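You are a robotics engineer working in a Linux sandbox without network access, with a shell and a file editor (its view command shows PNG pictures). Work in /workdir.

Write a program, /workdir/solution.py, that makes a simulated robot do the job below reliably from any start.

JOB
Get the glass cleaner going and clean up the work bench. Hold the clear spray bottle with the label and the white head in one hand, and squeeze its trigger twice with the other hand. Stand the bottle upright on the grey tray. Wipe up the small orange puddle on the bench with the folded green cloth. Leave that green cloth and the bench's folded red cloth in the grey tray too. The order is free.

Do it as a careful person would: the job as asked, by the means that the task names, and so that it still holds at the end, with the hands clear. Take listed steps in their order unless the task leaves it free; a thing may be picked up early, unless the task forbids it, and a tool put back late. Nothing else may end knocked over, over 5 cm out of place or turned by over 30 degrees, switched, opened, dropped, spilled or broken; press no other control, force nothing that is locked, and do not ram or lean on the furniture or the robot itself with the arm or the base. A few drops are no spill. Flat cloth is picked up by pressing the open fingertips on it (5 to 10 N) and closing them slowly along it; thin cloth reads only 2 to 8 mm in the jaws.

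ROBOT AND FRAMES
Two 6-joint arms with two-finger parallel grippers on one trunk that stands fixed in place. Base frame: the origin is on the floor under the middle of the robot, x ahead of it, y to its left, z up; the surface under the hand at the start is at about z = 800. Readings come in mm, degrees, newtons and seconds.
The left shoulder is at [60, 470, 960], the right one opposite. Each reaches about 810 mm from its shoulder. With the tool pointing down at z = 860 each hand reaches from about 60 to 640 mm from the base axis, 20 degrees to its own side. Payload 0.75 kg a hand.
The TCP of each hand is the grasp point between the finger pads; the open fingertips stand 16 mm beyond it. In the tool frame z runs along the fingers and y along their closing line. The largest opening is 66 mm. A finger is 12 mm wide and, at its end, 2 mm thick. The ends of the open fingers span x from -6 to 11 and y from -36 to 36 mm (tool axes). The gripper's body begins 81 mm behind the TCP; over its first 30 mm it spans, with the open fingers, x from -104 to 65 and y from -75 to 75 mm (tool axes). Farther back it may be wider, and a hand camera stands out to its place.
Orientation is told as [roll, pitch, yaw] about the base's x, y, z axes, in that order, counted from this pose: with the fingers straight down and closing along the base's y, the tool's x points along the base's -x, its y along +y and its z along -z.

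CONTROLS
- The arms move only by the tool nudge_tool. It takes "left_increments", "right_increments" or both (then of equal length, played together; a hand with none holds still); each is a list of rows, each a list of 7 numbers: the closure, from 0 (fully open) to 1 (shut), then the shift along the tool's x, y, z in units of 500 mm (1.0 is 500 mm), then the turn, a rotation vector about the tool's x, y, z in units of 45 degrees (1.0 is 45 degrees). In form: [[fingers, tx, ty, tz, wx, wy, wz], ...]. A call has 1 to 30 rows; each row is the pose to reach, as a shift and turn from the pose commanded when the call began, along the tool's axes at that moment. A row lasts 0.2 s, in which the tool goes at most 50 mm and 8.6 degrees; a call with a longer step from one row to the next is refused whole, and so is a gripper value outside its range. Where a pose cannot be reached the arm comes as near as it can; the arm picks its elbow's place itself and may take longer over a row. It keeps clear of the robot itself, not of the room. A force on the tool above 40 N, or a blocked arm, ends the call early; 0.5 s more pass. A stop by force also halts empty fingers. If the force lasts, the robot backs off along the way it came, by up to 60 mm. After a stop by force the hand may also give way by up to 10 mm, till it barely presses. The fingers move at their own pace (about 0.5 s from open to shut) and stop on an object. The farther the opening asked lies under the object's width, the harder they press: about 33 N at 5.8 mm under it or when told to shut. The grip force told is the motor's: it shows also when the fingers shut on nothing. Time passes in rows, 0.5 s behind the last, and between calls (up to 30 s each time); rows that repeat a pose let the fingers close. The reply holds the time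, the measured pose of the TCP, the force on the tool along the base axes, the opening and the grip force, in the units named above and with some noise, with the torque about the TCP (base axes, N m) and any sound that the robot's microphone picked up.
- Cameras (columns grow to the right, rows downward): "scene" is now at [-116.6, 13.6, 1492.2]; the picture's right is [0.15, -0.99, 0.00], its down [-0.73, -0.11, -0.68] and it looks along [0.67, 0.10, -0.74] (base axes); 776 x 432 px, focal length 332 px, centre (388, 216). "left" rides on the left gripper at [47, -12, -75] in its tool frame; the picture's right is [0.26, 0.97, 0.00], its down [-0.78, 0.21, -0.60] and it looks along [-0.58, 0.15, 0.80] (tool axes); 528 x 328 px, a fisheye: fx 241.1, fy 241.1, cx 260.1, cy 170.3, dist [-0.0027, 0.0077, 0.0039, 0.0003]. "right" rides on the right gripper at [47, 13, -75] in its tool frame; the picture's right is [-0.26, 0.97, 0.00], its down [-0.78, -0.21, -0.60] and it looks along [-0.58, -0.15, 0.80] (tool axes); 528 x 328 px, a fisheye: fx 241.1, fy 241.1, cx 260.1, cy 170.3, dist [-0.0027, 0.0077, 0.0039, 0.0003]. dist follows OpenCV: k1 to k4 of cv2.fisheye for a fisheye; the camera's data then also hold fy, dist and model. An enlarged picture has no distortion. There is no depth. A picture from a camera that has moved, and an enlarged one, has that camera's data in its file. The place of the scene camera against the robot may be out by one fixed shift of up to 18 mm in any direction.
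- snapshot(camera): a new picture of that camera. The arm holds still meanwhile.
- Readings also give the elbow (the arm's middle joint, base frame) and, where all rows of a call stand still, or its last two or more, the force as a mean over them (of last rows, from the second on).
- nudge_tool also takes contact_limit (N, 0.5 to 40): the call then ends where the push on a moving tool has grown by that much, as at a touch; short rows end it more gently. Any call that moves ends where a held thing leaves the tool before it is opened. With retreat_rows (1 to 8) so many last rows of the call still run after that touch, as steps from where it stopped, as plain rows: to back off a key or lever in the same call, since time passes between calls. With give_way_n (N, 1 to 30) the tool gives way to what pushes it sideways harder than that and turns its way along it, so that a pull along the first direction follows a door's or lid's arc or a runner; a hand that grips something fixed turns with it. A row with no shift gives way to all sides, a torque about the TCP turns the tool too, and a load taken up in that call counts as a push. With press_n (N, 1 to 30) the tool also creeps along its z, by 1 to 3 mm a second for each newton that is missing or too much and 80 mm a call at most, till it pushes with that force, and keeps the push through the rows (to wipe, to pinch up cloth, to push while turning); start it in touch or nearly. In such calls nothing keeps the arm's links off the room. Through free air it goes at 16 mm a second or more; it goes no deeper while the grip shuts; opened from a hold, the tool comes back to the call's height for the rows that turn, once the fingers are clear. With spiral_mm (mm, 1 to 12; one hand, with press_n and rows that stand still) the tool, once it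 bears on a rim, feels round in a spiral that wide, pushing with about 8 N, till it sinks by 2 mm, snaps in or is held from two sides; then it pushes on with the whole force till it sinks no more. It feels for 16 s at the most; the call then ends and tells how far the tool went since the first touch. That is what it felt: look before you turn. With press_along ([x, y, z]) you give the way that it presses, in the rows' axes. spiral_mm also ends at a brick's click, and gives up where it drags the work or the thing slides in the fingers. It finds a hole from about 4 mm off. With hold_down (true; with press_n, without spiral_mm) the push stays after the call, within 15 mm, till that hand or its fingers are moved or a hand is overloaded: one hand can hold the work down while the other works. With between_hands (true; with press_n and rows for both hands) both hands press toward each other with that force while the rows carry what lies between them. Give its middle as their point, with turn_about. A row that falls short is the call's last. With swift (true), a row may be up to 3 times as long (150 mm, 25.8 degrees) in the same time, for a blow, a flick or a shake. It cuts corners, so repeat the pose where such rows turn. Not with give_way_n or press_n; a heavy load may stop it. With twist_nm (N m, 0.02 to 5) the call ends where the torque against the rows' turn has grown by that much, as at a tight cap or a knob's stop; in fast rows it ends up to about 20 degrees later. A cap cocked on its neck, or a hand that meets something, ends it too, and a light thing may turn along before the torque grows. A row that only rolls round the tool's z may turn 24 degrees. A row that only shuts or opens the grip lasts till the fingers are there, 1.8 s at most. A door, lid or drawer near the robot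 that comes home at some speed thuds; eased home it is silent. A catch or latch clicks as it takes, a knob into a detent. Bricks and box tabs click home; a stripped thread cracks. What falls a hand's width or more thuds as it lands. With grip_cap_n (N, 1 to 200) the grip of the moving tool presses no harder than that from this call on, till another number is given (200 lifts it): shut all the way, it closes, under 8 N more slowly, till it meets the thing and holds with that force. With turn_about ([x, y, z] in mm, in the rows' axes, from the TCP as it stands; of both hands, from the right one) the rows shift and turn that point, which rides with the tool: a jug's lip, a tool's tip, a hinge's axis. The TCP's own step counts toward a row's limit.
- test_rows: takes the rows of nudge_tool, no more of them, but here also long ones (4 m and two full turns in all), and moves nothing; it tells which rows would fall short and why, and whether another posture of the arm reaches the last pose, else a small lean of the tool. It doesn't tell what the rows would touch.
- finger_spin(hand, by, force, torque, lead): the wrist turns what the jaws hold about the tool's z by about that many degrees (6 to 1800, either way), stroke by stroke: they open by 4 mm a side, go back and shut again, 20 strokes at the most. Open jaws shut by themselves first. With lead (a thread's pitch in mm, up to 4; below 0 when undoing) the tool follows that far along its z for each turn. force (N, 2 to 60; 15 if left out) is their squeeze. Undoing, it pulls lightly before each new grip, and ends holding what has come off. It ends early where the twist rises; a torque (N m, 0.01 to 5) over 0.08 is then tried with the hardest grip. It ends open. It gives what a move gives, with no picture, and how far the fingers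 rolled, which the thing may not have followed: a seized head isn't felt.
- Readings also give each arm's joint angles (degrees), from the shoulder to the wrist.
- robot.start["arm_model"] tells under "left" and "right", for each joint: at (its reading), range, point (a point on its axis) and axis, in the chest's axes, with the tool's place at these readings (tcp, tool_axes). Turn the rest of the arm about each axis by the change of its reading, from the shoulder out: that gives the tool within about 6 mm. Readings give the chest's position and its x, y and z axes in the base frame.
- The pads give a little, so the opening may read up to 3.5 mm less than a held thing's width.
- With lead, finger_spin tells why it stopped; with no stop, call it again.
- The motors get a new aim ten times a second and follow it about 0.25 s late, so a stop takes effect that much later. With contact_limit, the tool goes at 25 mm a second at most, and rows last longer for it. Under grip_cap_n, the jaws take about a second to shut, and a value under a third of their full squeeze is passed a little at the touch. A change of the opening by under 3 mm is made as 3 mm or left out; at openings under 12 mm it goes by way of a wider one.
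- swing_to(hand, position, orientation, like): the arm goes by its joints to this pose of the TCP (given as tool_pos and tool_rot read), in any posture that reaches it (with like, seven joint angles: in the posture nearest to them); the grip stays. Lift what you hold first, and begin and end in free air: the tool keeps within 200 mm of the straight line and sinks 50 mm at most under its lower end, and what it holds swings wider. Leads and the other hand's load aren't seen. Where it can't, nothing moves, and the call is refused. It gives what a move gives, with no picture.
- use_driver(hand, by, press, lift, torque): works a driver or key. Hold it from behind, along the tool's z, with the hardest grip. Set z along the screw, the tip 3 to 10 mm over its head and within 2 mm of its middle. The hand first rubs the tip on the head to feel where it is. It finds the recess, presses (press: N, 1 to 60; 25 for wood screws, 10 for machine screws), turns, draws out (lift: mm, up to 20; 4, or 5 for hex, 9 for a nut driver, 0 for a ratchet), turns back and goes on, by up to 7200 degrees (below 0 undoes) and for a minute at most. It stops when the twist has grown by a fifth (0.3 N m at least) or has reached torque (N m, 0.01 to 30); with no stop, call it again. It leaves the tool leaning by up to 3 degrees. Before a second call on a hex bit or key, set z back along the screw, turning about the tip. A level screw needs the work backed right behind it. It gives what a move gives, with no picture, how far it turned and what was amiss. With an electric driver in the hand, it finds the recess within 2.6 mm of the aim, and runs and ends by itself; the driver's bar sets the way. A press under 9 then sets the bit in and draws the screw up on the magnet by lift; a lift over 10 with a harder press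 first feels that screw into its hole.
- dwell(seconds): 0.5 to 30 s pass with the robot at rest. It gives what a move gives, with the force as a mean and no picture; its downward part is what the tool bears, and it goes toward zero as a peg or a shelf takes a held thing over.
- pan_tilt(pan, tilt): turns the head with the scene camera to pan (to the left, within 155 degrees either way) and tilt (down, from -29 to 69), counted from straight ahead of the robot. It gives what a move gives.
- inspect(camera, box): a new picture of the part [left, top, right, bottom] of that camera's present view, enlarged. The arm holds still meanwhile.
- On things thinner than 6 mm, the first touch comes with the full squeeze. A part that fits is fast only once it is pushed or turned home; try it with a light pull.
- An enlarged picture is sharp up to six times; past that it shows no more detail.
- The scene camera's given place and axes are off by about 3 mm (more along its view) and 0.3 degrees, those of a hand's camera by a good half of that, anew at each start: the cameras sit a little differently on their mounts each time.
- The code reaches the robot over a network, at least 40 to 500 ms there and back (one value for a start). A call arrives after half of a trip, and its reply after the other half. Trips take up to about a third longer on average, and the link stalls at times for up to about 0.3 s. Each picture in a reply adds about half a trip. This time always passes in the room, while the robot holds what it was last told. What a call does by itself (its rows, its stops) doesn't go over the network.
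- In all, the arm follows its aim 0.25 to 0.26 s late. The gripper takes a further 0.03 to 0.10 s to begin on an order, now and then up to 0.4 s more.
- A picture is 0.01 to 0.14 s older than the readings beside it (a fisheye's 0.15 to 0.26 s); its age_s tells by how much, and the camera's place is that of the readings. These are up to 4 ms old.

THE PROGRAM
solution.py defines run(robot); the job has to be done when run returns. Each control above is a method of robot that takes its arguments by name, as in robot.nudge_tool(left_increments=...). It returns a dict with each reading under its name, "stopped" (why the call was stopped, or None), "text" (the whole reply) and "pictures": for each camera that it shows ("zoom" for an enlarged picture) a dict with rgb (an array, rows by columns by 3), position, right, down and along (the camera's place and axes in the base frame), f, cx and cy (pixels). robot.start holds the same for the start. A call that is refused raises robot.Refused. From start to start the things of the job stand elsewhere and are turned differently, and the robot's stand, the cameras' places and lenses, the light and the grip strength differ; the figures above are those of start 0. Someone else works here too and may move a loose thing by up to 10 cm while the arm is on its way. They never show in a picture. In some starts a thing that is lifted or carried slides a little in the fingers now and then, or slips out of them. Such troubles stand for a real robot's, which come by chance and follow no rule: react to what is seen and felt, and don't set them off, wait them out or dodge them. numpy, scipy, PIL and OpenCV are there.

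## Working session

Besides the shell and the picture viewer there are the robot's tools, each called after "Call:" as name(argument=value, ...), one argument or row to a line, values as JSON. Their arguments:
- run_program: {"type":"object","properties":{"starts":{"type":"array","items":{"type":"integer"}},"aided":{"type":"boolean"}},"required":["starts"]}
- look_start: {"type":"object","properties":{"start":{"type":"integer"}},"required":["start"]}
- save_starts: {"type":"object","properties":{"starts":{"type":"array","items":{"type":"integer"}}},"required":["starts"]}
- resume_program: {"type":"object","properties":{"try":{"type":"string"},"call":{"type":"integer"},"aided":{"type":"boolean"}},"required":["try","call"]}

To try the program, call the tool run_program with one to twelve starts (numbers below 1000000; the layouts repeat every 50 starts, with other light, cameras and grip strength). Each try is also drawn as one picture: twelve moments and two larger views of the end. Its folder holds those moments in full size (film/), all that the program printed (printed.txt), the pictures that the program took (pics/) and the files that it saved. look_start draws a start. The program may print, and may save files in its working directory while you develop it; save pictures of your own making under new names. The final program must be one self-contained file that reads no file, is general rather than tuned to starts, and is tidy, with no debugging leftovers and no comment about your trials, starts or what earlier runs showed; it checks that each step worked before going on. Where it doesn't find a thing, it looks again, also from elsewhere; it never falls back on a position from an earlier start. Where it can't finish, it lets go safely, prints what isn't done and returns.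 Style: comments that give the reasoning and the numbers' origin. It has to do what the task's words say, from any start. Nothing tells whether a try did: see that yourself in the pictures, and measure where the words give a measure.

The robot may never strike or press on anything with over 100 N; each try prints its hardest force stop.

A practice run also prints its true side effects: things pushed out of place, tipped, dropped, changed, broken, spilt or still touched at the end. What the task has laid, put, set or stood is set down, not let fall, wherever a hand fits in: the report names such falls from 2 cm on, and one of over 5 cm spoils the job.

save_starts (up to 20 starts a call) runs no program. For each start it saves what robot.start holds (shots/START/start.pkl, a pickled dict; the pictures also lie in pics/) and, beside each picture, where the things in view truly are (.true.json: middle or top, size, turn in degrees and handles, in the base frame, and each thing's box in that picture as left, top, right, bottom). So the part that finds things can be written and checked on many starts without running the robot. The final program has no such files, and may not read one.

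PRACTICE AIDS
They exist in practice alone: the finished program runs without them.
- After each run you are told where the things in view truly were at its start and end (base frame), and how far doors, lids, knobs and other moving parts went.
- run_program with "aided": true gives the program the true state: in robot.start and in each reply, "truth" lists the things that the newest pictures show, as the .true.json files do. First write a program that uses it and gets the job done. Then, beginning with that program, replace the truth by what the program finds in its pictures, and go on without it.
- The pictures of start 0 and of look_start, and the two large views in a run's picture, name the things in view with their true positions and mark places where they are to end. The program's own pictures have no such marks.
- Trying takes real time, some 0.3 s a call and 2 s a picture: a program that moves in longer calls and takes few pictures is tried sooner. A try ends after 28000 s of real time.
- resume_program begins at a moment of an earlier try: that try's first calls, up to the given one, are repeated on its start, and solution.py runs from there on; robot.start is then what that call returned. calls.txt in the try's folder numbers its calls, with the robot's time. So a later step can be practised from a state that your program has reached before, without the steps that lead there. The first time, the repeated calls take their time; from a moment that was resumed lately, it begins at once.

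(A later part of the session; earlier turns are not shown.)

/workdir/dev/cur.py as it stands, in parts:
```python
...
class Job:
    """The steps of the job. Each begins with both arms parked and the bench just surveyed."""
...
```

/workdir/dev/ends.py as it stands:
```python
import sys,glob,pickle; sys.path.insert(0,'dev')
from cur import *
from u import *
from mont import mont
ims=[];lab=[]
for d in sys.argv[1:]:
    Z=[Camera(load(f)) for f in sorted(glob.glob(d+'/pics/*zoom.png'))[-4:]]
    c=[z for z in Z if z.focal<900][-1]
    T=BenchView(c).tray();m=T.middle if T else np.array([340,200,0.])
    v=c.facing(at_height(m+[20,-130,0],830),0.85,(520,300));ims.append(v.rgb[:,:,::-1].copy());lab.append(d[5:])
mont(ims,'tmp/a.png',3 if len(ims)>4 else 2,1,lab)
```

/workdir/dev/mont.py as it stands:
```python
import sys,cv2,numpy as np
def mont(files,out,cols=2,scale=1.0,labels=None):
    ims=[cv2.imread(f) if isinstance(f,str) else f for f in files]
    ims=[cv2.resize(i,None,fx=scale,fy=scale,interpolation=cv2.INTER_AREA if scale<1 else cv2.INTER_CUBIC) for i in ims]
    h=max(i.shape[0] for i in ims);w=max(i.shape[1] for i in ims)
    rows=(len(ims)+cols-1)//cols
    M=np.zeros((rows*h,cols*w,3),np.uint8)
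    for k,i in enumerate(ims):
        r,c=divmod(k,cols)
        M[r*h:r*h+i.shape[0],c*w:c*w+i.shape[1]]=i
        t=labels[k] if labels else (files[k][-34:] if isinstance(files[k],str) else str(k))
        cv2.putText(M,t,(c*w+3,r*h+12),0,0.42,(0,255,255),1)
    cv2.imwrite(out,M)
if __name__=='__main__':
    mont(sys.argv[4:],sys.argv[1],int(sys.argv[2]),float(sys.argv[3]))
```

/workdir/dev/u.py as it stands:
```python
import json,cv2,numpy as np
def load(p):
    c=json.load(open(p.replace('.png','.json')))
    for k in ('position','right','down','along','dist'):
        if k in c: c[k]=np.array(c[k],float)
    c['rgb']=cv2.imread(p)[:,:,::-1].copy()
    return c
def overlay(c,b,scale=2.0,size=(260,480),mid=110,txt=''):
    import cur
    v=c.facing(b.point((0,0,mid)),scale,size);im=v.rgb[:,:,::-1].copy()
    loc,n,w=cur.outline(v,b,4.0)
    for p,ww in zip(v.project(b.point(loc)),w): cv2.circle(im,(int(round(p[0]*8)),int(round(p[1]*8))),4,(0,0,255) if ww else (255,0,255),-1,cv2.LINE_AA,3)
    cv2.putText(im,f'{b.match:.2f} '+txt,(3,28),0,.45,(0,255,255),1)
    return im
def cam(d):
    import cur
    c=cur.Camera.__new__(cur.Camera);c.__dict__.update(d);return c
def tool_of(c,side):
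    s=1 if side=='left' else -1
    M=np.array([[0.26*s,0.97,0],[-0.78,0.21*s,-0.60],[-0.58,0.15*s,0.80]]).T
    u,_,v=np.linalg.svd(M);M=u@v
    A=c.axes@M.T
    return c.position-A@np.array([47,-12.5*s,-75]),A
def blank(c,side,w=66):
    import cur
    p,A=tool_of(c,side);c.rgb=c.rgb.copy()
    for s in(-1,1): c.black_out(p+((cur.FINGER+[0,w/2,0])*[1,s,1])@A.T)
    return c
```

View /workdir/tmp/a.png

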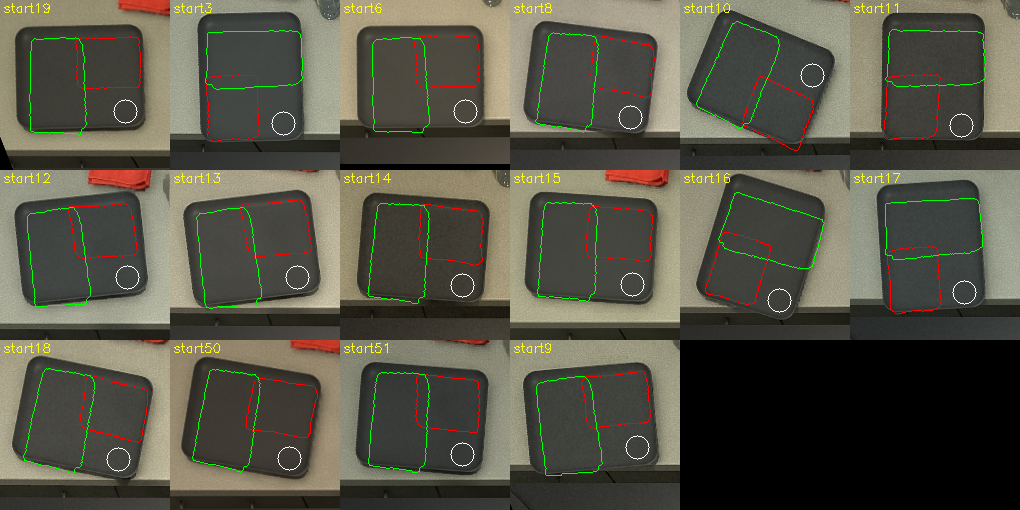

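Call:
run_program(
  starts=[60,61,62,66,67,68,69,52],
  aided=true,
)

```text
start 60: the program ran to its end; ended at 302 s after 205 calls; force stops 0; side effects: none; picture: runs/010_start60/film.png
truly, at the start (base frame, mm): labelled spray bottle middle [480.0, -50.0, 882.0], turned -90.0 degrees; labelled spray trigger middle [480.0, -25.0, 974.0], turned to -0.0 degrees (shut 0.0, open 22.0); tray middle [343.0, 224.0, 808.0], turned 68.0 degrees; cleaning cloth middle [504.0, -203.0, 809.0], its own corners [[445.0, -104.0, 802.0], [444.0, -120.0, 807.0], [429.0, -119.0, 810.0], [454.0, -108.0, 816.0]], 29% lying open; cleaning cloth middle [569.0, 69.0, 806.0], its own corners [[516.0, 141.0, 802.0], [512.0, 130.0, 802.0], [512.0, 132.0, 806.0], [521.0, 139.0, 807.0]], 27% lying open; labelled spray head middle [480.0, -44.0, 906.0], turned -90.0 degrees
truly, at the end (base frame, mm): labelled spray bottle middle [359.0, 133.0, 886.0], turned -95.0 degrees; labelled spray trigger middle [361.0, 158.0, 978.0], turned to -0.0 degrees (shut 0.0, open 22.0); tray middle [343.0, 224.0, 808.0], turned 68.0 degrees; cleaning cloth middle [347.0, 243.0, 825.0], its own corners [[313.0, 207.0, 823.0], [294.0, 202.0, 828.0], [286.0, 195.0, 830.0], [251.0, 219.0, 828.0]], 24% lying open; cleaning cloth middle [272.0, 184.0, 818.0], its own corners [[212.0, 136.0, 820.0], [215.0, 133.0, 822.0], [209.0, 130.0, 823.0], [207.0, 148.0, 814.0]], 22% lying open; labelled spray head middle [359.0, 139.0, 910.0], turned -95.0 degrees
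truly, parts that move: labelled spray trigger turns from 0 (shut) to 22 (open) degrees: -0 at the start, -0 to 22 on the way, -0 at the end; hand wash bottle pump slides from 0 (shut) to 13 (open) mm: -0 at the start, -0 to -0 on the way, -0 at the end; right cupboard door turns from 0 (shut) to 95 (open) degrees: 0 at the start, 0 to 0 on the way, 0 at the end; left cupboard door turns from 0 (shut) to 95 (open) degrees: 0 at the start, 0 to 0 on the way, 0 at the end; top right drawer slides from 0 (shut) to 400 (open) mm: 0 at the start, 0 to 0 on the way, 0 at the end; top left drawer slides from 0 (shut) to 400 (open) mm: 0 at the start, 0 to 0 on the way, 0 at the end
All steps are done.
real 1873

start 61: the program ran to its end; ended at 271 s after 185 calls; force stops 0; side effects: none; picture: runs/010_start61/film.png
truly, at the start (base frame, mm): labelled spray bottle middle [480.0, -50.0, 882.0], turned -90.0 degrees; labelled spray trigger middle [480.0, -25.0, 974.0], turned to -0.0 degrees (shut 0.0, open 22.0); tray middle [333.0, 119.0, 808.0], turned -1.0 degrees; cleaning cloth middle [504.0, -203.0, 809.0], its own corners [[445.0, -104.0, 802.0], [444.0, -120.0, 807.0], [429.0, -119.0, 810.0], [454.0, -108.0, 816.0]], 29% lying open; cleaning cloth middle [569.0, 69.0, 806.0], its own corners [[516.0, 141.0, 802.0], [512.0, 130.0, 802.0], [512.0, 132.0, 806.0], [521.0, 139.0, 807.0]], 27% lying open; labelled spray head middle [480.0, -44.0, 906.0], turned -90.0 degrees; top left drawer middle [440.0, 335.0, 667.0], slid to 0.0 (shut 0.0, open 400.0)
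truly, at the end (base frame, mm): labelled spray bottle middle [256.0, 61.0, 886.0], turned -91.0 degrees; labelled spray trigger middle [257.0, 86.0, 978.0], turned to -0.0 degrees (shut 0.0, open 22.0); tray middle [333.0, 119.0, 808.0], turned -1.0 degrees; cleaning cloth middle [375.0, 112.0, 818.0], its own corners [[352.0, 128.0, 806.0], [312.0, 182.0, 815.0], [299.0, 185.0, 815.0], [325.0, 199.0, 819.0]], 25% lying open; cleaning cloth middle [275.0, 160.0, 813.0], its own corners [[218.0, 222.0, 820.0], [216.0, 215.0, 815.0], [217.0, 219.0, 820.0], [228.0, 228.0, 825.0]], 25% lying open
truly, parts that move: labelled spray trigger turns from 0 (shut) to 22 (open) degrees: -0 at the start, -0 to 22 on the way, -0 at the end; top left drawer slides from 0 (shut) to 400 (open) mm: 0 at the start, 0 to 0 on the way, 0 at the end; hand wash bottle pump slides from 0 (shut) to 13 (open) mm: -0 at the start, -0 to -0 on the way, -0 at the end; right cupboard door turns from 0 (shut) to 95 (open) degrees: 0 at the start, 0 to 0 on the way, 0 at the end; left cupboard door turns from 0 (shut) to 95 (open) degrees: 0 at the start, 0 to 0 on the way, 0 at the end; top right drawer slides from 0 (shut) to 400 (open) mm: 0 at the start, 0 to 0 on the way, 0 at the end
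All steps are done.
real 1511

start 62: the program ran to its end; ended at 472 s after 268 calls; force stops 2, the hardest at 40 N; side effects: none; picture: runs/010_start62/film.png
truly, at the start (base frame, mm): labelled spray bottle middle [480.0, -50.0, 882.0], turned -90.0 degrees; labelled spray trigger middle [480.0, -25.0, 974.0], turned to -0.0 degrees (shut 0.0, open 22.0); tray middle [376.0, 151.0, 808.0], turned 96.0 degrees; cleaning cloth middle [504.0, -203.0, 809.0], its own corners [[445.0, -104.0, 802.0], [444.0, -120.0, 807.0], [429.0, -119.0, 810.0], [454.0, -108.0, 816.0]], 29% lying open; cleaning cloth middle [569.0, 69.0, 806.0], its own corners [[516.0, 141.0, 802.0], [512.0, 130.0, 802.0], [512.0, 132.0, 806.0], [521.0, 139.0, 807.0]], 27% lying open; labelled spray head middle [480.0, -44.0, 906.0], turned -90.0 degrees; top left drawer middle [440.0, 335.0, 667.0], slid to 0.0 (shut 0.0, open 400.0)
truly, at the end (base frame, mm): labelled spray bottle middle [330.0, 70.0, 886.0], turned -93.0 degrees; labelled spray trigger middle [331.0, 95.0, 978.0], turned to -0.0 degrees (shut 0.0, open 22.0); tray middle [376.0, 151.0, 808.0], turned 96.0 degrees; cleaning cloth middle [366.0, -167.0, 811.0], its own corners [[303.0, -86.0, 802.0], [304.0, -101.0, 807.0], [288.0, -91.0, 809.0], [312.0, -78.0, 815.0]], 27% lying open; cleaning cloth middle [431.0, 90.0, 816.0], its own corners [[413.0, 24.0, 824.0], [397.0, 20.0, 818.0], [394.0, 18.0, 821.0], [382.0, 30.0, 818.0]], 25% lying open
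truly, parts that move: labelled spray trigger turns from 0 (shut) to 22 (open) degrees: -0 at the start, -0 to 22 on the way, -0 at the end; top left drawer slides from 0 (shut) to 400 (open) mm: 0 at the start, 0 to 0 on the way, 0 at the end; hand wash bottle pump slides from 0 (shut) to 13 (open) mm: -0 at the start, -0 to -0 on the way, -0 at the end; right cupboard door turns from 0 (shut) to 95 (open) degrees: 0 at the start, 0 to 0 on the way, 0 at the end; left cupboard door turns from 0 (shut) to 95 (open) degrees: 0 at the start, 0 to 0 on the way, 0 at the end; top right drawer slides from 0 (shut) to 400 (open) mm: 0 at the start, 0 to 0 on the way, 0 at the end
laying the green cloth in the tray: there is no room or reach to pinch the cloth
laying the green cloth in the tray: there is no room or reach to pinch the cloth
laying the green cloth in the tray: there is no room or reach to pinch the cloth
laying the green cloth in the tray: there is no room or reach to pinch the cloth
laying the green cloth in the tray: there is no room or reach to pinch the cloth
laying the green cloth in the tray: there is no room or reach to pinch the cloth
squeezing the trigger twice: the bottle has slid in the fingers
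Not done: laying the green cloth in the tray
real 1579

start 66: the program ran to its end; ended at 471 s after 303 calls; force stops 0; side effects: none; picture: runs/010_start66/film.png
truly, at the start (base frame, mm): labelled spray bottle middle [480.0, 50.0, 882.0], turned -90.0 degrees; labelled spray trigger middle [480.0, 75.0, 974.0], turned to -0.0 degrees (shut 0.0, open 22.0); tray middle [341.0, 240.0, 808.0], turned -17.0 degrees; cleaning cloth middle [504.0, -103.0, 809.0], its own corners [[445.0, -4.0, 802.0], [444.0, -20.0, 807.0], [429.0, -19.0, 810.0], [454.0, -8.0, 816.0]], 29% lying open; cleaning cloth middle [569.0, 169.0, 806.0], its own corners [[516.0, 241.0, 802.0], [512.0, 230.0, 802.0], [512.0, 232.0, 806.0], [521.0, 239.0, 807.0]], 27% lying open; labelled spray head middle [480.0, 56.0, 906.0], turned -90.0 degrees
truly, at the end (base frame, mm): labelled spray bottle middle [254.0, 210.0, 886.0], turned -78.0 degrees; labelled spray trigger middle [248.0, 235.0, 978.0], turned to -0.0 degrees (shut 0.0, open 22.0); tray middle [341.0, 240.0, 808.0], turned -17.0 degrees; cleaning cloth middle [392.0, 214.0, 825.0], its own corners [[388.0, 284.0, 806.0], [396.0, 277.0, 810.0], [393.0, 310.0, 806.0], [386.0, 319.0, 823.0]], 21% lying open; cleaning cloth middle [301.0, 299.0, 815.0], its own corners [[253.0, 353.0, 807.0], [255.0, 355.0, 805.0], [258.0, 366.0, 812.0], [270.0, 375.0, 820.0]], 25% lying open; labelled spray head middle [252.0, 216.0, 910.0], turned -78.0 degrees
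truly, parts that move: labelled spray trigger turns from 0 (shut) to 22 (open) degrees: -0 at the start, -0 to 22 on the way, -0 at the end; hand wash bottle pump slides from 0 (shut) to 13 (open) mm: -0 at the start, -0 to -0 on the way, -0 at the end; right cupboard door turns from 0 (shut) to 95 (open) degrees: 0 at the start, 0 to 0 on the way, 0 at the end; left cupboard door turns from 0 (shut) to 95 (open) degrees: 0 at the start, 0 to 0 on the way, 0 at the end; top right drawer slides from 0 (shut) to 400 (open) mm: 0 at the start, 0 to 0 on the way, 0 at the end; top left drawer slides from 0 (shut) to 400 (open) mm: 0 at the start, 0 to 0 on the way, 0 at the end
squeezing the trigger twice: there is no room or reach to stand the bottle in the tray
standing the bottle in the tray: the tray was not found
standing the bottle in the tray: the tray was not found
standing the bottle in the tray: the tray was not found
standing the bottle in the tray: the tray was not found
standing the bottle in the tray: the tray was not found
Not done: standing the bottle in the tray
real 1825

start 67: the program ran to its end; ended at 244 s after 168 calls; force stops 0; side effects: none; picture: runs/010_start67/film.png
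truly, at the start (base frame, mm): labelled spray bottle middle [480.0, 50.0, 882.0], turned -90.0 degrees; labelled spray trigger middle [480.0, 75.0, 974.0], turned to -0.0 degrees (shut 0.0, open 22.0); tray middle [327.0, 256.0, 808.0], turned -176.0 degrees; cleaning cloth middle [504.0, -103.0, 809.0], its own corners [[445.0, -4.0, 802.0], [444.0, -20.0, 807.0], [429.0, -19.0, 810.0], [454.0, -8.0, 816.0]], 29% lying open; cleaning cloth middle [569.0, 169.0, 806.0], its own corners [[516.0, 241.0, 802.0], [512.0, 230.0, 802.0], [512.0, 232.0, 806.0], [521.0, 239.0, 807.0]], 27% lying open; labelled spray head middle [480.0, 56.0, 906.0], turned -90.0 degrees
truly, at the end (base frame, mm): labelled spray bottle middle [243.0, 192.0, 886.0], turned -82.0 degrees; labelled spray trigger middle [239.0, 217.0, 978.0], turned to -0.0 degrees (shut 0.0, open 22.0); tray middle [327.0, 256.0, 808.0], turned -176.0 degrees; cleaning cloth middle [383.0, 256.0, 820.0], its own corners [[367.0, 328.0, 806.0], [344.0, 324.0, 806.0], [319.0, 328.0, 815.0], [325.0, 346.0, 835.0]], 24% lying open; cleaning cloth middle [276.0, 285.0, 811.0], its own corners [[214.0, 346.0, 814.0], [210.0, 337.0, 811.0], [211.0, 339.0, 814.0], [219.0, 345.0, 817.0]], 26% lying open; labelled spray head middle [242.0, 198.0, 910.0], turned -82.0 degrees
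truly, parts that move: labelled spray trigger turns from 0 (shut) to 22 (open) degrees: -0 at the start, -0 to 22 on the way, -0 at the end; hand wash bottle pump slides from 0 (shut) to 13 (open) mm: -0 at the start, -0 to -0 on the way, -0 at the end; right cupboard door turns from 0 (shut) to 95 (open) degrees: 0 at the start, 0 to 0 on the way, 0 at the end; left cupboard door turns from 0 (shut) to 95 (open) degrees: 0 at the start, 0 to 0 on the way, 0 at the end; top right drawer slides from 0 (shut) to 400 (open) mm: 0 at the start, 0 to 0 on the way, 0 at the end; top left drawer slides from 0 (shut) to 400 (open) mm: 0 at the start, 0 to 0 on the way, 0 at the end
All steps are done.
real 1373

start 68: the program ran to its end; ended at 241 s after 168 calls; force stops 0; side effects: none; picture: runs/010_start68/film.png
truly, at the start (base frame, mm): labelled spray bottle middle [480.0, -50.0, 882.0], turned -90.0 degrees; labelled spray trigger middle [480.0, -25.0, 974.0], turned to -0.0 degrees (shut 0.0, open 22.0); tray middle [345.0, 184.0, 808.0], turned 79.0 degrees; cleaning cloth middle [504.0, -203.0, 809.0], its own corners [[445.0, -104.0, 802.0], [444.0, -120.0, 807.0], [429.0, -119.0, 810.0], [454.0, -108.0, 816.0]], 29% lying open; cleaning cloth middle [569.0, 69.0, 806.0], its own corners [[516.0, 141.0, 802.0], [512.0, 130.0, 802.0], [512.0, 132.0, 806.0], [521.0, 139.0, 807.0]], 27% lying open; labelled spray head middle [480.0, -44.0, 906.0], turned -90.0 degrees; top left drawer middle [440.0, 335.0, 667.0], slid to 0.0 (shut 0.0, open 400.0)
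truly, at the end (base frame, mm): labelled spray bottle middle [259.0, 105.0, 886.0], turned -89.0 degrees; labelled spray trigger middle [258.0, 130.0, 978.0], turned to -0.0 degrees (shut 0.0, open 22.0); tray middle [345.0, 184.0, 808.0], turned 79.0 degrees; cleaning cloth middle [343.0, 228.0, 820.0], its own corners [[301.0, 202.0, 806.0], [267.0, 175.0, 806.0], [262.0, 165.0, 806.0], [251.0, 194.0, 811.0]], 24% lying open; cleaning cloth middle [371.0, 114.0, 812.0], its own corners [[299.0, 68.0, 816.0], [313.0, 59.0, 819.0], [309.0, 60.0, 821.0], [303.0, 69.0, 819.0]], 25% lying open; labelled spray head middle [259.0, 111.0, 910.0], turned -89.0 degrees
truly, parts that move: labelled spray trigger turns from 0 (shut) to 22 (open) degrees: -0 at the start, -0 to 22 on the way, -0 at the end; top left drawer slides from 0 (shut) to 400 (open) mm: 0 at the start, 0 to 0 on the way, 0 at the end; hand wash bottle pump slides from 0 (shut) to 13 (open) mm: -0 at the start, -0 to -0 on the way, -0 at the end; right cupboard door turns from 0 (shut) to 95 (open) degrees: 0 at the start, 0 to 0 on the way, 0 at the end; left cupboard door turns from 0 (shut) to 95 (open) degrees: 0 at the start, 0 to 0 on the way, 0 at the end; top right drawer slides from 0 (shut) to 400 (open) mm: 0 at the start, 0 to 0 on the way, 0 at the end
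All steps are done.
real 1377

start 69: the program ran to its end; ended at 6 s after 6 calls; force stops 0; side effects: none; picture: runs/010_start69/film.png
truly, at the start (base frame, mm): labelled spray bottle middle [480.0, 50.0, 882.0], turned -90.0 degrees; labelled spray trigger middle [480.0, 75.0, 974.0], turned to -0.0 degrees (shut 0.0, open 22.0); tray middle [368.0, 312.0, 808.0], turned 91.0 degrees; cleaning cloth middle [504.0, -103.0, 809.0], its own corners [[445.0, -4.0, 802.0], [444.0, -20.0, 807.0], [429.0, -19.0, 810.0], [454.0, -8.0, 816.0]], 29% lying open; cleaning cloth middle [569.0, 169.0, 806.0], its own corners [[516.0, 241.0, 802.0], [512.0, 230.0, 802.0], [512.0, 232.0, 806.0], [521.0, 239.0, 807.0]], 27% lying open; labelled spray head middle [480.0, 56.0, 906.0], turned -90.0 degrees; top left drawer middle [440.0, 435.0, 667.0], slid to 0.0 (shut 0.0, open 400.0)
truly, at the end (base frame, mm): labelled spray bottle middle [480.0, 50.0, 882.0], turned -90.0 degrees; labelled spray trigger middle [480.0, 75.0, 974.0], turned to -0.0 degrees (shut 0.0, open 22.0); tray middle [368.0, 312.0, 808.0], turned 91.0 degrees; cleaning cloth middle [504.0, -103.0, 809.0], its own corners [[445.0, -4.0, 802.0], [444.0, -20.0, 807.0], [429.0, -19.0, 810.0], [454.0, -8.0, 816.0]], 29% lying open; cleaning cloth middle [569.0, 169.0, 806.0], its own corners [[516.0, 241.0, 802.0], [512.0, 230.0, 802.0], [512.0, 232.0, 806.0], [521.0, 239.0, 807.0]], 27% lying open; labelled spray head middle [480.0, 56.0, 906.0], turned -90.0 degrees
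truly, parts that move: labelled spray trigger turns from 0 (shut) to 22 (open) degrees: -0 at the start, -0 to -0 on the way, -0 at the end; top left drawer slides from 0 (shut) to 400 (open) mm: 0 at the start, 0 to 0 on the way, 0 at the end
Not done: clearing the hands and checking the bench (right hand out of reach, approached as far as the arm can)
Not done: wiping up the puddle, laying the red cloth in the tray, laying the green cloth in the tray, squeezing the trigger twice, standing the bottle in the tray
real 7

start 52: the program ran to its end; ended at 7 s after 5 calls; force stops 0; side effects: none; picture: runs/010_start52/film.png
truly, at the start (base frame, mm): labelled spray bottle middle [480.0, 100.0, 882.0], turned -90.0 degrees; tray middle [358.0, 259.0, 808.0], turned 178.0 degrees; cleaning cloth middle [504.0, -53.0, 809.0], its own corners [[445.0, 46.0, 802.0], [444.0, 30.0, 807.0], [429.0, 31.0, 810.0], [454.0, 42.0, 816.0]], 29% lying open; cleaning cloth middle [569.0, 219.0, 806.0], its own corners [[516.0, 291.0, 802.0], [512.0, 280.0, 802.0], [512.0, 282.0, 806.0], [521.0, 289.0, 807.0]], 27% lying open; labelled spray head middle [480.0, 106.0, 906.0], turned -90.0 degrees
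truly, at the end (base frame, mm): labelled spray bottle middle [480.0, 100.0, 882.0], turned -90.0 degrees; tray middle [358.0, 259.0, 808.0], turned 178.0 degrees; cleaning cloth middle [504.0, -53.0, 809.0], its own corners [[445.0, 46.0, 802.0], [444.0, 30.0, 807.0], [429.0, 31.0, 810.0], [454.0, 42.0, 816.0]], 29% lying open; cleaning cloth middle [569.0, 219.0, 806.0], its own corners [[516.0, 291.0, 802.0], [512.0, 280.0, 802.0], [512.0, 282.0, 806.0], [521.0, 289.0, 807.0]], 27% lying open; labelled spray head middle [480.0, 106.0, 906.0], turned -90.0 degrees
Not done: clearing the hands and checking the bench (right hand out of reach, approached as far as the arm can)
Not done: wiping up the puddle, laying the red cloth in the tray, laying the green cloth in the tray, squeezing the trigger twice, standing the bottle in the tray
real 8
```

```bash
cd /workdir && cat runs/010_start69/dev.txt runs/010_start52/dev.txt | cut -c1-170; python3 - <<'EOF'
import pickle
for s in range(20):
    d=pickle.load(open(f'/workdir/shots/{s}/start.pkl','rb'))
    print(s,[round(v) for v in d['left_tool_pos']+d['left_tool_rot']],[round(v) for v in d['right_tool_pos']+d['right_tool_rot']])
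EOF
```

```text
> Job.work
> Job.clear_and_survey
  #1 nudge_t  t1.0 r1 L2 [373.3, 297.7, 1095.6] [-1, -2, 0] F[15, -7, 8] w66.0  
  #2 swing_t  t2.5 r2 L0 [243.9, 508.1, 1077.8] [0, 1, 0] F[10, 1, 7] w66.0  
  #3 nudge_t  t3.5 r1 L2 [240.2, 508.5, 1080.0] [0, 0, 0] F[11, 1, 7] w66.0  
  #4 nudge_t  t4.3 r1 R7 [353.9, -9.0, 1022.2] [0, 0, 0] F[-8, -12, -3] w66.0  {'right hand out of reach, approached as far as the arm can': 'row 1 (row 1: the arm is str
  #5 nudge_t  t5.0 r1 R7 [353.3, -10.6, 1027.1] [0, 0, 0] F[-4, -7, 1] w66.0  {'right hand out of reach, approached as far as the arm can': 'row 1 (row 1: the arm is stre
  #6 nudge_t  t5.8 r1 R7 [352.5, -11.4, 1029.2] [0, 0, 0] F[-3, -4, 1] w66.0  {'right hand out of reach, approached as far as the arm can': 'row 1 (row 1: the arm is stre
! clear_and_survey: right hand out of reach, approached as far as the arm can 
! work: right hand out of reach, approached as far as the arm can 
> Job.work
> Job.clear_and_survey
  #1 swing_t  t1.9 r2 L0 [241.7, 507.8, 1077.5] [0, 1, 0] F[9, 1, 9] w66.1  
  #2 nudge_t  t3.3 r2 L2 [239.8, 507.4, 1079.3] [0, 0, 0] F[8, 3, 7] w66.1  
  #3 nudge_t  t4.5 r1 R7 [352.4, -11.0, 1027.4] [0, 0, 0] F[-5, -8, 0] w66.1  {'right hand out of reach, approached as far as the arm can': 'row 1 (row 1: the arm is stre
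  #4 nudge_t  t5.7 r1 R7 [352.2, -12.4, 1026.5] [0, 0, 0] F[1, 1, 2] w66.1  {'right hand out of reach, approached as far as the arm can': 'row 1 (row 1: the arm is stretc
  #5 nudge_t  t6.8 r1 R7 [351.6, -13.9, 1027.5] [0, 0, 0] F[-3, -3, -3] w66.1  {'right hand out of reach, approached as far as the arm can': 'row 1 (row 1: the arm is str
! clear_and_survey: right hand out of reach, approached as far as the arm can 
! work: right hand out of reach, approached as far as the arm can 
0 [309, 174, 1075, 0, 0, 0] [368, -665, 1061, 1, 2, 0]
1 [333, 118, 1012, 0, 0, 0] [374, -185, 1012, 0, 1, 0]
2 [315, 276, 1128, 0, 0, 0] [288, -36, 1057, -1, 0, 0]
3 [312, 317, 1088, 0, 0, 0] [353, -34, 1010, -1, 0, 0]
4 [320, 152, 1040, 0, 0, 0] [267, -114, 1078, -1, 0, 0]
5 [333, 121, 1045, 0, 0, 0] [339, -102, 1012, -1, 0, 0]
6 [378, 288, 1095, 0, 0, 0] [287, -46, 1053, -1, 0, 0]
7 [324, 265, 1108, 0, 0, 0] [344, -85, 1011, -1, 0, 0]
8 [360, 214, 1052, 0, 0, 0] [333, -121, 1011, -1, 0, 0]
9 [366, 350, 1125, 0, 0, 0] [393, -613, 1002, 1, 2, 0]
10 [316, 160, 1073, 0, 0, 0] [346, -694, 1043, 1, 2, 0]
11 [262, 127, 1088, 0, 0, 0] [324, -144, 1012, 0, 0, 0]
12 [314, 163, 1083, 0, 0, 0] [328, -134, 1012, -1, 0, 0]
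13 [271, 104, 1075, 0, 0, 0] [338, -104, 1039, -1, 0, 0]
14 [373, 190, 1011, 0, 1, 0] [312, -168, 1098, 0, 0, 0]
15 [277, 221, 1130, 0, 0, 0] [286, -45, 1066, -1, 0, 0]
16 [346, 284, 1107, 0, 0, 0] [351, -51, 1010, -1, 0, 0]
17 [316, 274, 1134, 0, 0, 0] [380, -643, 1026, 1, 2, 0]
18 [325, 142, 1012, 1, 0, 0] [326, -137, 1012, 0, 0, 0]
19 [311, 279, 1103, 0, 0, 0] [384, -632, 1000, 1, 2, 0]
```

```bash
cd /workdir && cat > dev/brief.sh <<'EOF'
#!/bin/sh
for d in "$@"; do echo == $d; grep -h "SURVEY\|LAY\|^!\|label\|TRAY\|^> Job.[^c]\| N " $d/dev.txt | sed 's/np.float64//g; s/np\.//g; s/array//g; s/[][(),'"'"']//g; s/\.[0-9]* / /g; s/  */ /g' | uniq | cut -c1-175; done
EOF
chmod +x dev/brief.sh; dev/brief.sh runs/010_start60 runs/010_start66 | awk '!s[$0]++'; grep -h label runs/010_*/dev.txt | tr -d '\n'; python3 dev/ends.py runs/010_start6[0-8]
```

```text
== runs/010_start60
> Job.work
 SURVEY tray 330 216 67 bottle 467 -49 800 87 green 491 -197 24772 93 0 red 555 66 15216 173 0 wiped False {green: False_ red: False_}
> Job.wipe
 SURVEY tray 330 216 67 bottle 467 -49 800 87 green 333 -128 23028 95 0 red 555 66 15196 173 0 wiped True {green: False_ red: False_}
> Job.tidy_cloth red
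 LAY red 274 190 long 67
 SURVEY tray 330 216 67 bottle 467 -49 800 87 green 333 -128 23036 95 0 red 302 167 12776 68 1 wiped True {green: False_ red: False_}
 LAY red 274 184 long 67
 SURVEY tray 330 216 67 bottle 467 -49 800 87 green 333 -128 23016 95 0 red 272 186 11728 73 1 wiped True {green: False_ red: True_}
> Job.tidy_cloth green
 LAY green 352 268 long 157
 SURVEY tray 332 216 67 bottle 467 -49 800 87 green 352 236 19884 158 1 red 264 169 9800 74 0 wiped True {green: True_ red: True_}
> Job.prime
 label 0 40 40
 label 0 38 36
 SURVEY tray 332 216 67 bottle 349 128 804 84 green 351 238 19416 158 1 red 264 169 9792 74 0 wiped True {green: True red: True}
== runs/010_start66
 SURVEY tray 324 234 163 bottle 464 50 800 88 green 489 -97 24492 94 0 red 551 166 15324 173 0 wiped False {green: False_ red: False_}
 SURVEY tray 324 234 163 bottle 464 50 800 87 green 333 -25 23000 96 0 red 551 166 15308 173 0 wiped True {green: False_ red: False_}
 LAY red 292 292 long 163
 SURVEY tray 324 234 162 bottle 464 50 800 87 green 333 -25 22996 96 0 red 294 296 15364 159 1 wiped True {green: False_ red: True_}
 LAY green 376 214 long 72
 SURVEY tray 324 236 162 bottle 464 50 800 88 green 384 218 18920 72 1 red 294 296 15464 160 1 wiped True {green: True_ red: True_}
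 label 0 33 19
 label 0 31 16
! stand_in_tray: there is no room or reach to stand the bottle in the tray 
! prime: there is no room or reach to stand the bottle in the tray 
 SURVEY tray 324 236 162 bottle 421 4 800 79 green 384 218 18904 72 1 red 294 296 15464 160 1 wiped True {green: True_ red: True_}
> Job.tidy_bottle
 SURVEY tray None bottle 245 206 800 100 green 386 209 16156 72 None red 285 306 11660 69 None wiped True {green: True_ red: True_}
! tidy_bottle: the tray was not found 
 SURVEY tray None bottle 245 206 800 100 green 386 209 16160 72 None red 286 307 11628 69 None wiped True {green: True_ red: True_}
 SURVEY tray None bottle 245 207 800 100 green 386 209 16108 72 None red 286 307 11632 69 None wiped True {green: True_ red: True_}
 SURVEY tray None bottle 245 207 800 100 green 386 209 16120 72 None red 285 306 11652 70 None wiped True {green: True_ red: True_}
 SURVEY tray None bottle 245 207 800 100 green 386 209 16124 72 None red 286 306 11720 69 None wiped True {green: True_ red: True_}
 SURVEY tray None bottle 245 207 800 100 green 386 209 16116 72 None red 286 306 11648 69 None wiped True {green: True_ red: True_}
    label 0.98 (40, 40)    label 0.74 (40, 40)    label 0.86 (38, 36)    label 0.99 (40, 40)    label 0.92 (40, 40)    label 0.9 (38, 38)    label 0.9 (40, 40)    label 0.51 (0, 5)    label 0.98 (40, 40)    label 0.67 (40, 40)    label 0.82 (38, 37)    label 0.88 (33, 19)    label 0.76 (33, 19)    label 0.75 (31, 16)    label 0.98 (40, 40)    label 0.8 (40, 40)    label 0.83 (38, 36)    label 0.98 (40, 40)    label 0.9 (40, 40)    label 0.88 (38, 37)
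```

View /workdir/tmp/a.png

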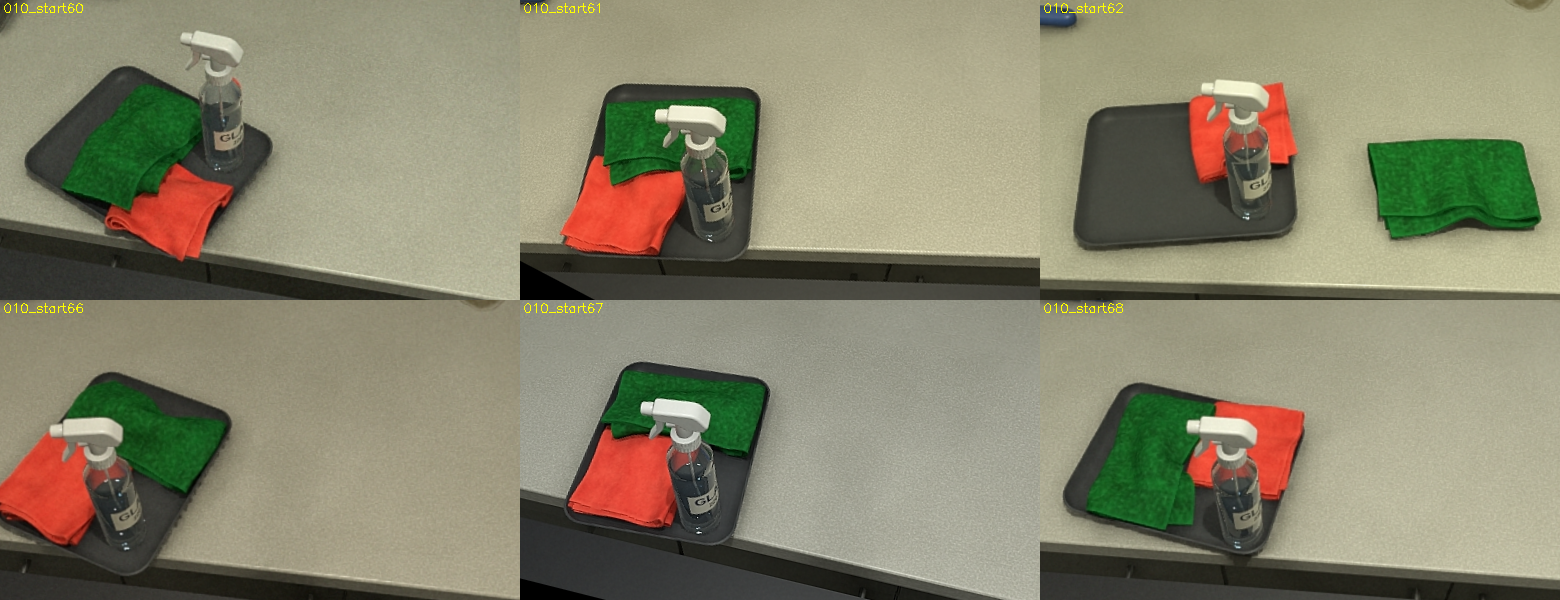

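```bash
cd /workdir; f() { sed 's/np.float64//g; s/np\.//g; s/array//g' | cut -c1-$1; }; grep -n -A14 "tidy_cloth green" runs/010_start62/dev.txt | head -16 | f 130; grep -B1 -A1 "slide_toward" runs/010_start62/dev.txt | f 120; echo; grep -n -B7 -A6 -i "force\|block" runs/010_start62/dev.txt | f 190 | head -50
```

```text
103:> Job.tidy_cloth green
104-> ClothHand.pinch 186.5198016166687
105-  #74 swing_t  t151.5 r3 L0 [349.4, -141.0, 1074.7] [3, -45, -75] F[-14, 29, -10] w65.5  
106-  #75 nudge_t  t153.8 r2 L7 [352.6, -154.1, 945.3] [0, -35, -74] F[-8, 18, -1] w65.5  
107-  #76 inspect scene t r1  
108-    afar [469.8 -48.6 800.2] 120 t2.6 m0.36 TRUE [480.0, -50.0, 882.0] 90.0 t0 -0.0
109-  #77 snapsho left t r2  
110-    cloth_offset [ 11.7 -36.9   0. ] (0.0s)
111-! pinch: there is no room or reach to pinch the cloth 
112-! tidy_cloth: there is no room or reach to pinch the cloth 
113-> Job.clear_and_survey
114-  #78 nudge_t  t157.3 r1 L7 [350.7, -145.0, 951.6] [0, -35, -74] F[-15, 31, -7] w65.5 stopped in row 3 (left hand): the force 
115-  #79 nudge_t  t159.7 r2 L7 [334.0, -95.8, 1038.3] [1, -36, -74] F[3, -6, -4] w65.5  
116-  #80 nudge_t  t161.2 r1 L3 [328.8, -85.4, 1102.8] [2, -42, -75] F[13, -27, 10] w65.5  
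117-  #81 swing_t  t163.7 r2 L0 [244.0, 507.6, 1077.5] [0, 0, 0] F[11, 2, 6] w65.5  
--
  #33 inspect scene t r5  
> ClothHand.slide_toward
  #34 nudge_t  t70.7 r31 R6p [371.6, -172.7, 825.9] [1, -2, 3] F[-10, -13, 10] w14.4  

107-  #76 inspect scene t r1  
108-    afar [469.8 -48.6 800.2] 120 t2.6 m0.36 TRUE [480.0, -50.0, 882.0] 90.0 t0 -0.0
109-  #77 snapsho left t r2  
110-    cloth_offset [ 11.7 -36.9   0. ] (0.0s)
111-! pinch: there is no room or reach to pinch the cloth 
112-! tidy_cloth: there is no room or reach to pinch the cloth 
113-> Job.clear_and_survey
114:  #78 nudge_t  t157.3 r1 L7 [350.7, -145.0, 951.6] [0, -35, -74] F[-15, 31, -7] w65.5 stopped in row 3 (left hand): the force on the tool passed its limit at 40 N (the readings are from 
115-  #79 nudge_t  t159.7 r2 L7 [334.0, -95.8, 1038.3] [1, -36, -74] F[3, -6, -4] w65.5  
116-  #80 nudge_t  t161.2 r1 L3 [328.8, -85.4, 1102.8] [2, -42, -75] F[13, -27, 10] w65.5  
117-  #81 swing_t  t163.7 r2 L0 [244.0, 507.6, 1077.5] [0, 0, 0] F[11, 2, 6] w65.5  
118-  #82 nudge_t  t165.0 r1 L2 [240.4, 508.2, 1080.5] [0, 0, 0] F[10, 2, 5] w65.5  
119-  #83 pan_til  t166.4 r1  
120-  #84 snapsho scene t r1  
--
150-  #101 inspect scene t r1  
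151-    afar [469.7 -49.  800.1] 117 t2.3 m0.36 TRUE [480.0, -50.0, 882.0] 90.0 t0 -0.0
152-  #102 snapsho left t r2  
153-    cloth_offset [ 12.1 -37.2   0. ] (0.0s)
154-! pinch: there is no room or reach to pinch the cloth 
155-! tidy_cloth: there is no room or reach to pinch the cloth 
156-> Job.clear_and_survey
157:  #103 nudge_t  t200.4 r1 L7 [352.4, -145.0, 947.9] [0, -34, -73] F[-14, 27, -3] w65.5 stopped in row 3 (left hand): the force on the tool passed its limit at 40 N (the readings are from
158-  #104 nudge_t  t202.7 r2 L7 [337.1, -96.9, 1031.9] [0, -36, -74] F[13, -26, 5] w65.5  
159-  #105 nudge_t  t204.2 r1 L3 [331.3, -86.3, 1096.2] [2, -41, -75] F[13, -24, 8] w65.5  
160-  #106 swing_t  t206.7 r2 L0 [244.1, 506.9, 1077.5] [0, 1, 0] F[12, 0, 7] w65.5  
161-  #107 nudge_t  t208.0 r1 L2 [240.5, 508.0, 1079.8] [0, 0, 0] F[10, 1, 5] w65.5  
162-  #108 pan_til  t209.4 r1  
163-  #109 snapsho scene t r1  
```

```bash
cd /workdir && cat > dev/land.py <<'EOF'
import sys,re,numpy as np
np.set_printoptions(suppress=True,precision=0)
num=lambda s:np.array([float(x) for x in re.findall(r'-?\d+\.?\d*',s)])
for d in sys.argv[1:]:
    L=open(d+'/dev.txt').read().replace('np.float64','').splitlines();lay=None;off=[]
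    for i,l in enumerate(L):
        if 'cloth_offset' in l: off=num(l)[:2]
        if re.search(r' [LR]\d+p ',l): last=num(l.split('p [')[1])
        if 'lay_in_tray' in l and l[0]=='>': pin=last
        if 'LAY' in l: lay=(l.split()[1],num(l))
        if 'SURVEY' in l and lay:
            v=num(l.split("'"+lay[0]+"'")[1]);e=v[:2]-lay[1][:2];a=np.radians(last[5])
            print(d[9:],f'{lay[0]:5}','off',off,'pinch',pin[3:6],'lay',last[2:6],'w',last[-1],'err',e,'tool',np.array([e@[np.cos(a),np.sin(a)],e@[-np.sin(a),np.cos(a)]]),'area',v[2]);lay=None
EOF
python3 dev/land.py runs/010_start6[0-8]; grep -B9 "! stand_in_tray" runs/010_start66/dev.txt | cut -c1-130
```

```text
start60 red   off [18. -2.] pinch [  0. -27. -26.] lay [831.  -1. -27.  47.] w 9.0 err [ 29. -22.] tool [  3. -36.] area 12776.0
start60 red   off [ 4. -7.] pinch [   1.    0. -112.] lay [ 826.    1.   -1. -113.] w 11.8 err [-2.  3.] tool [-2. -2.] area 11728.0
start60 green off [ 12. -31.] pinch [  1. -38. -86.] lay [835.  -1. -39. -24.] w 12.9 err [  1. -31.] tool [ 14. -28.] area 19884.0
start61 red   off [5. 5.] pinch [  0. -21. -27.] lay [828.   0. -22. -21.] w 8.8 err [ 4. -6.] tool [ 6. -4.] area 15232.0
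start61 green off [ 4. -9.] pinch [  1. -34. -84.] lay [840.   1. -35. -91.] w 12.4 err [-1. -2.] tool [ 2. -1.] area 21832.0
start62 red   off [20. -7.] pinch [  0. -27. -27.] lay [829.   0. -16.  76.] w 8.6 err [ 16. -14.] tool [ -9. -19.] area 15960.0
start66 red   off [27.  2.] pinch [ -3. -18.  14.] lay [831.   0. -19.   4.] w 8.0 err [2. 4.] tool [3. 4.] area 15364.0
start66 green off [ 15. -16.] pinch [  2. -14. -85.] lay [ 836.    0.  -14. -108.] w 13.6 err [8. 5.] tool [-7.  6.] area 18920.0
start67 red   off [16. 11.] pinch [  0. -11.  -7.] lay [829.   0. -12.   4.] w 8.1 err [11. -8.] tool [11. -9.] area 15620.0
start67 green off [ 9. -2.] pinch [  2. -24. -88.] lay [837.   1. -24. -87.] w 14.4 err [15.  2.] tool [-2. 15.] area 19756.0
start68 red   off [15. 10.] pinch [  0. -26. -27.] lay [831.   0. -26.  59.] w 7.6 err [ 3. -1.] tool [ 1. -3.] area 16000.0
start68 green off [ 8. -4.] pinch [  1. -32. -86.] lay [838.   0. -33. -12.] w 14.8 err [ 2. -4.] tool [ 3. -4.] area 20600.0
  #151 swing_t  t255.7 r5 L0 [242.6, 507.0, 1077.1] [0, 0, 0] F[9, 1, 5] w66.1  
  #152 nudge_t  t256.9 r2 L2 [239.4, 508.4, 1079.1] [0, 0, 0] F[7, 1, 1] w66.1  
> BottleHand.stand_in_tray
  #153 inspect scene t r1  
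  #154 inspect scene t r2  
    afar [472.2  64.  792.5] 68 t15.5 m0.75 TRUE [473.0, 40.0, 885.0] 70.0 t16 -0.0
  #155 nudge_t  t260.5 r4 R6 [479.2, 49.5, 955.5] [-3, -51, 71] F[-2, -2, -10] w38.8  
  #156 inspect scene t r1  
    afar [469.3  31.2 835.2] 69 t1.2 m0.64 TRUE [468.0, 30.0, 934.0] 71.0 t1 -0.0
! stand_in_tray: there is no room or reach to stand the bottle in the tray 
```

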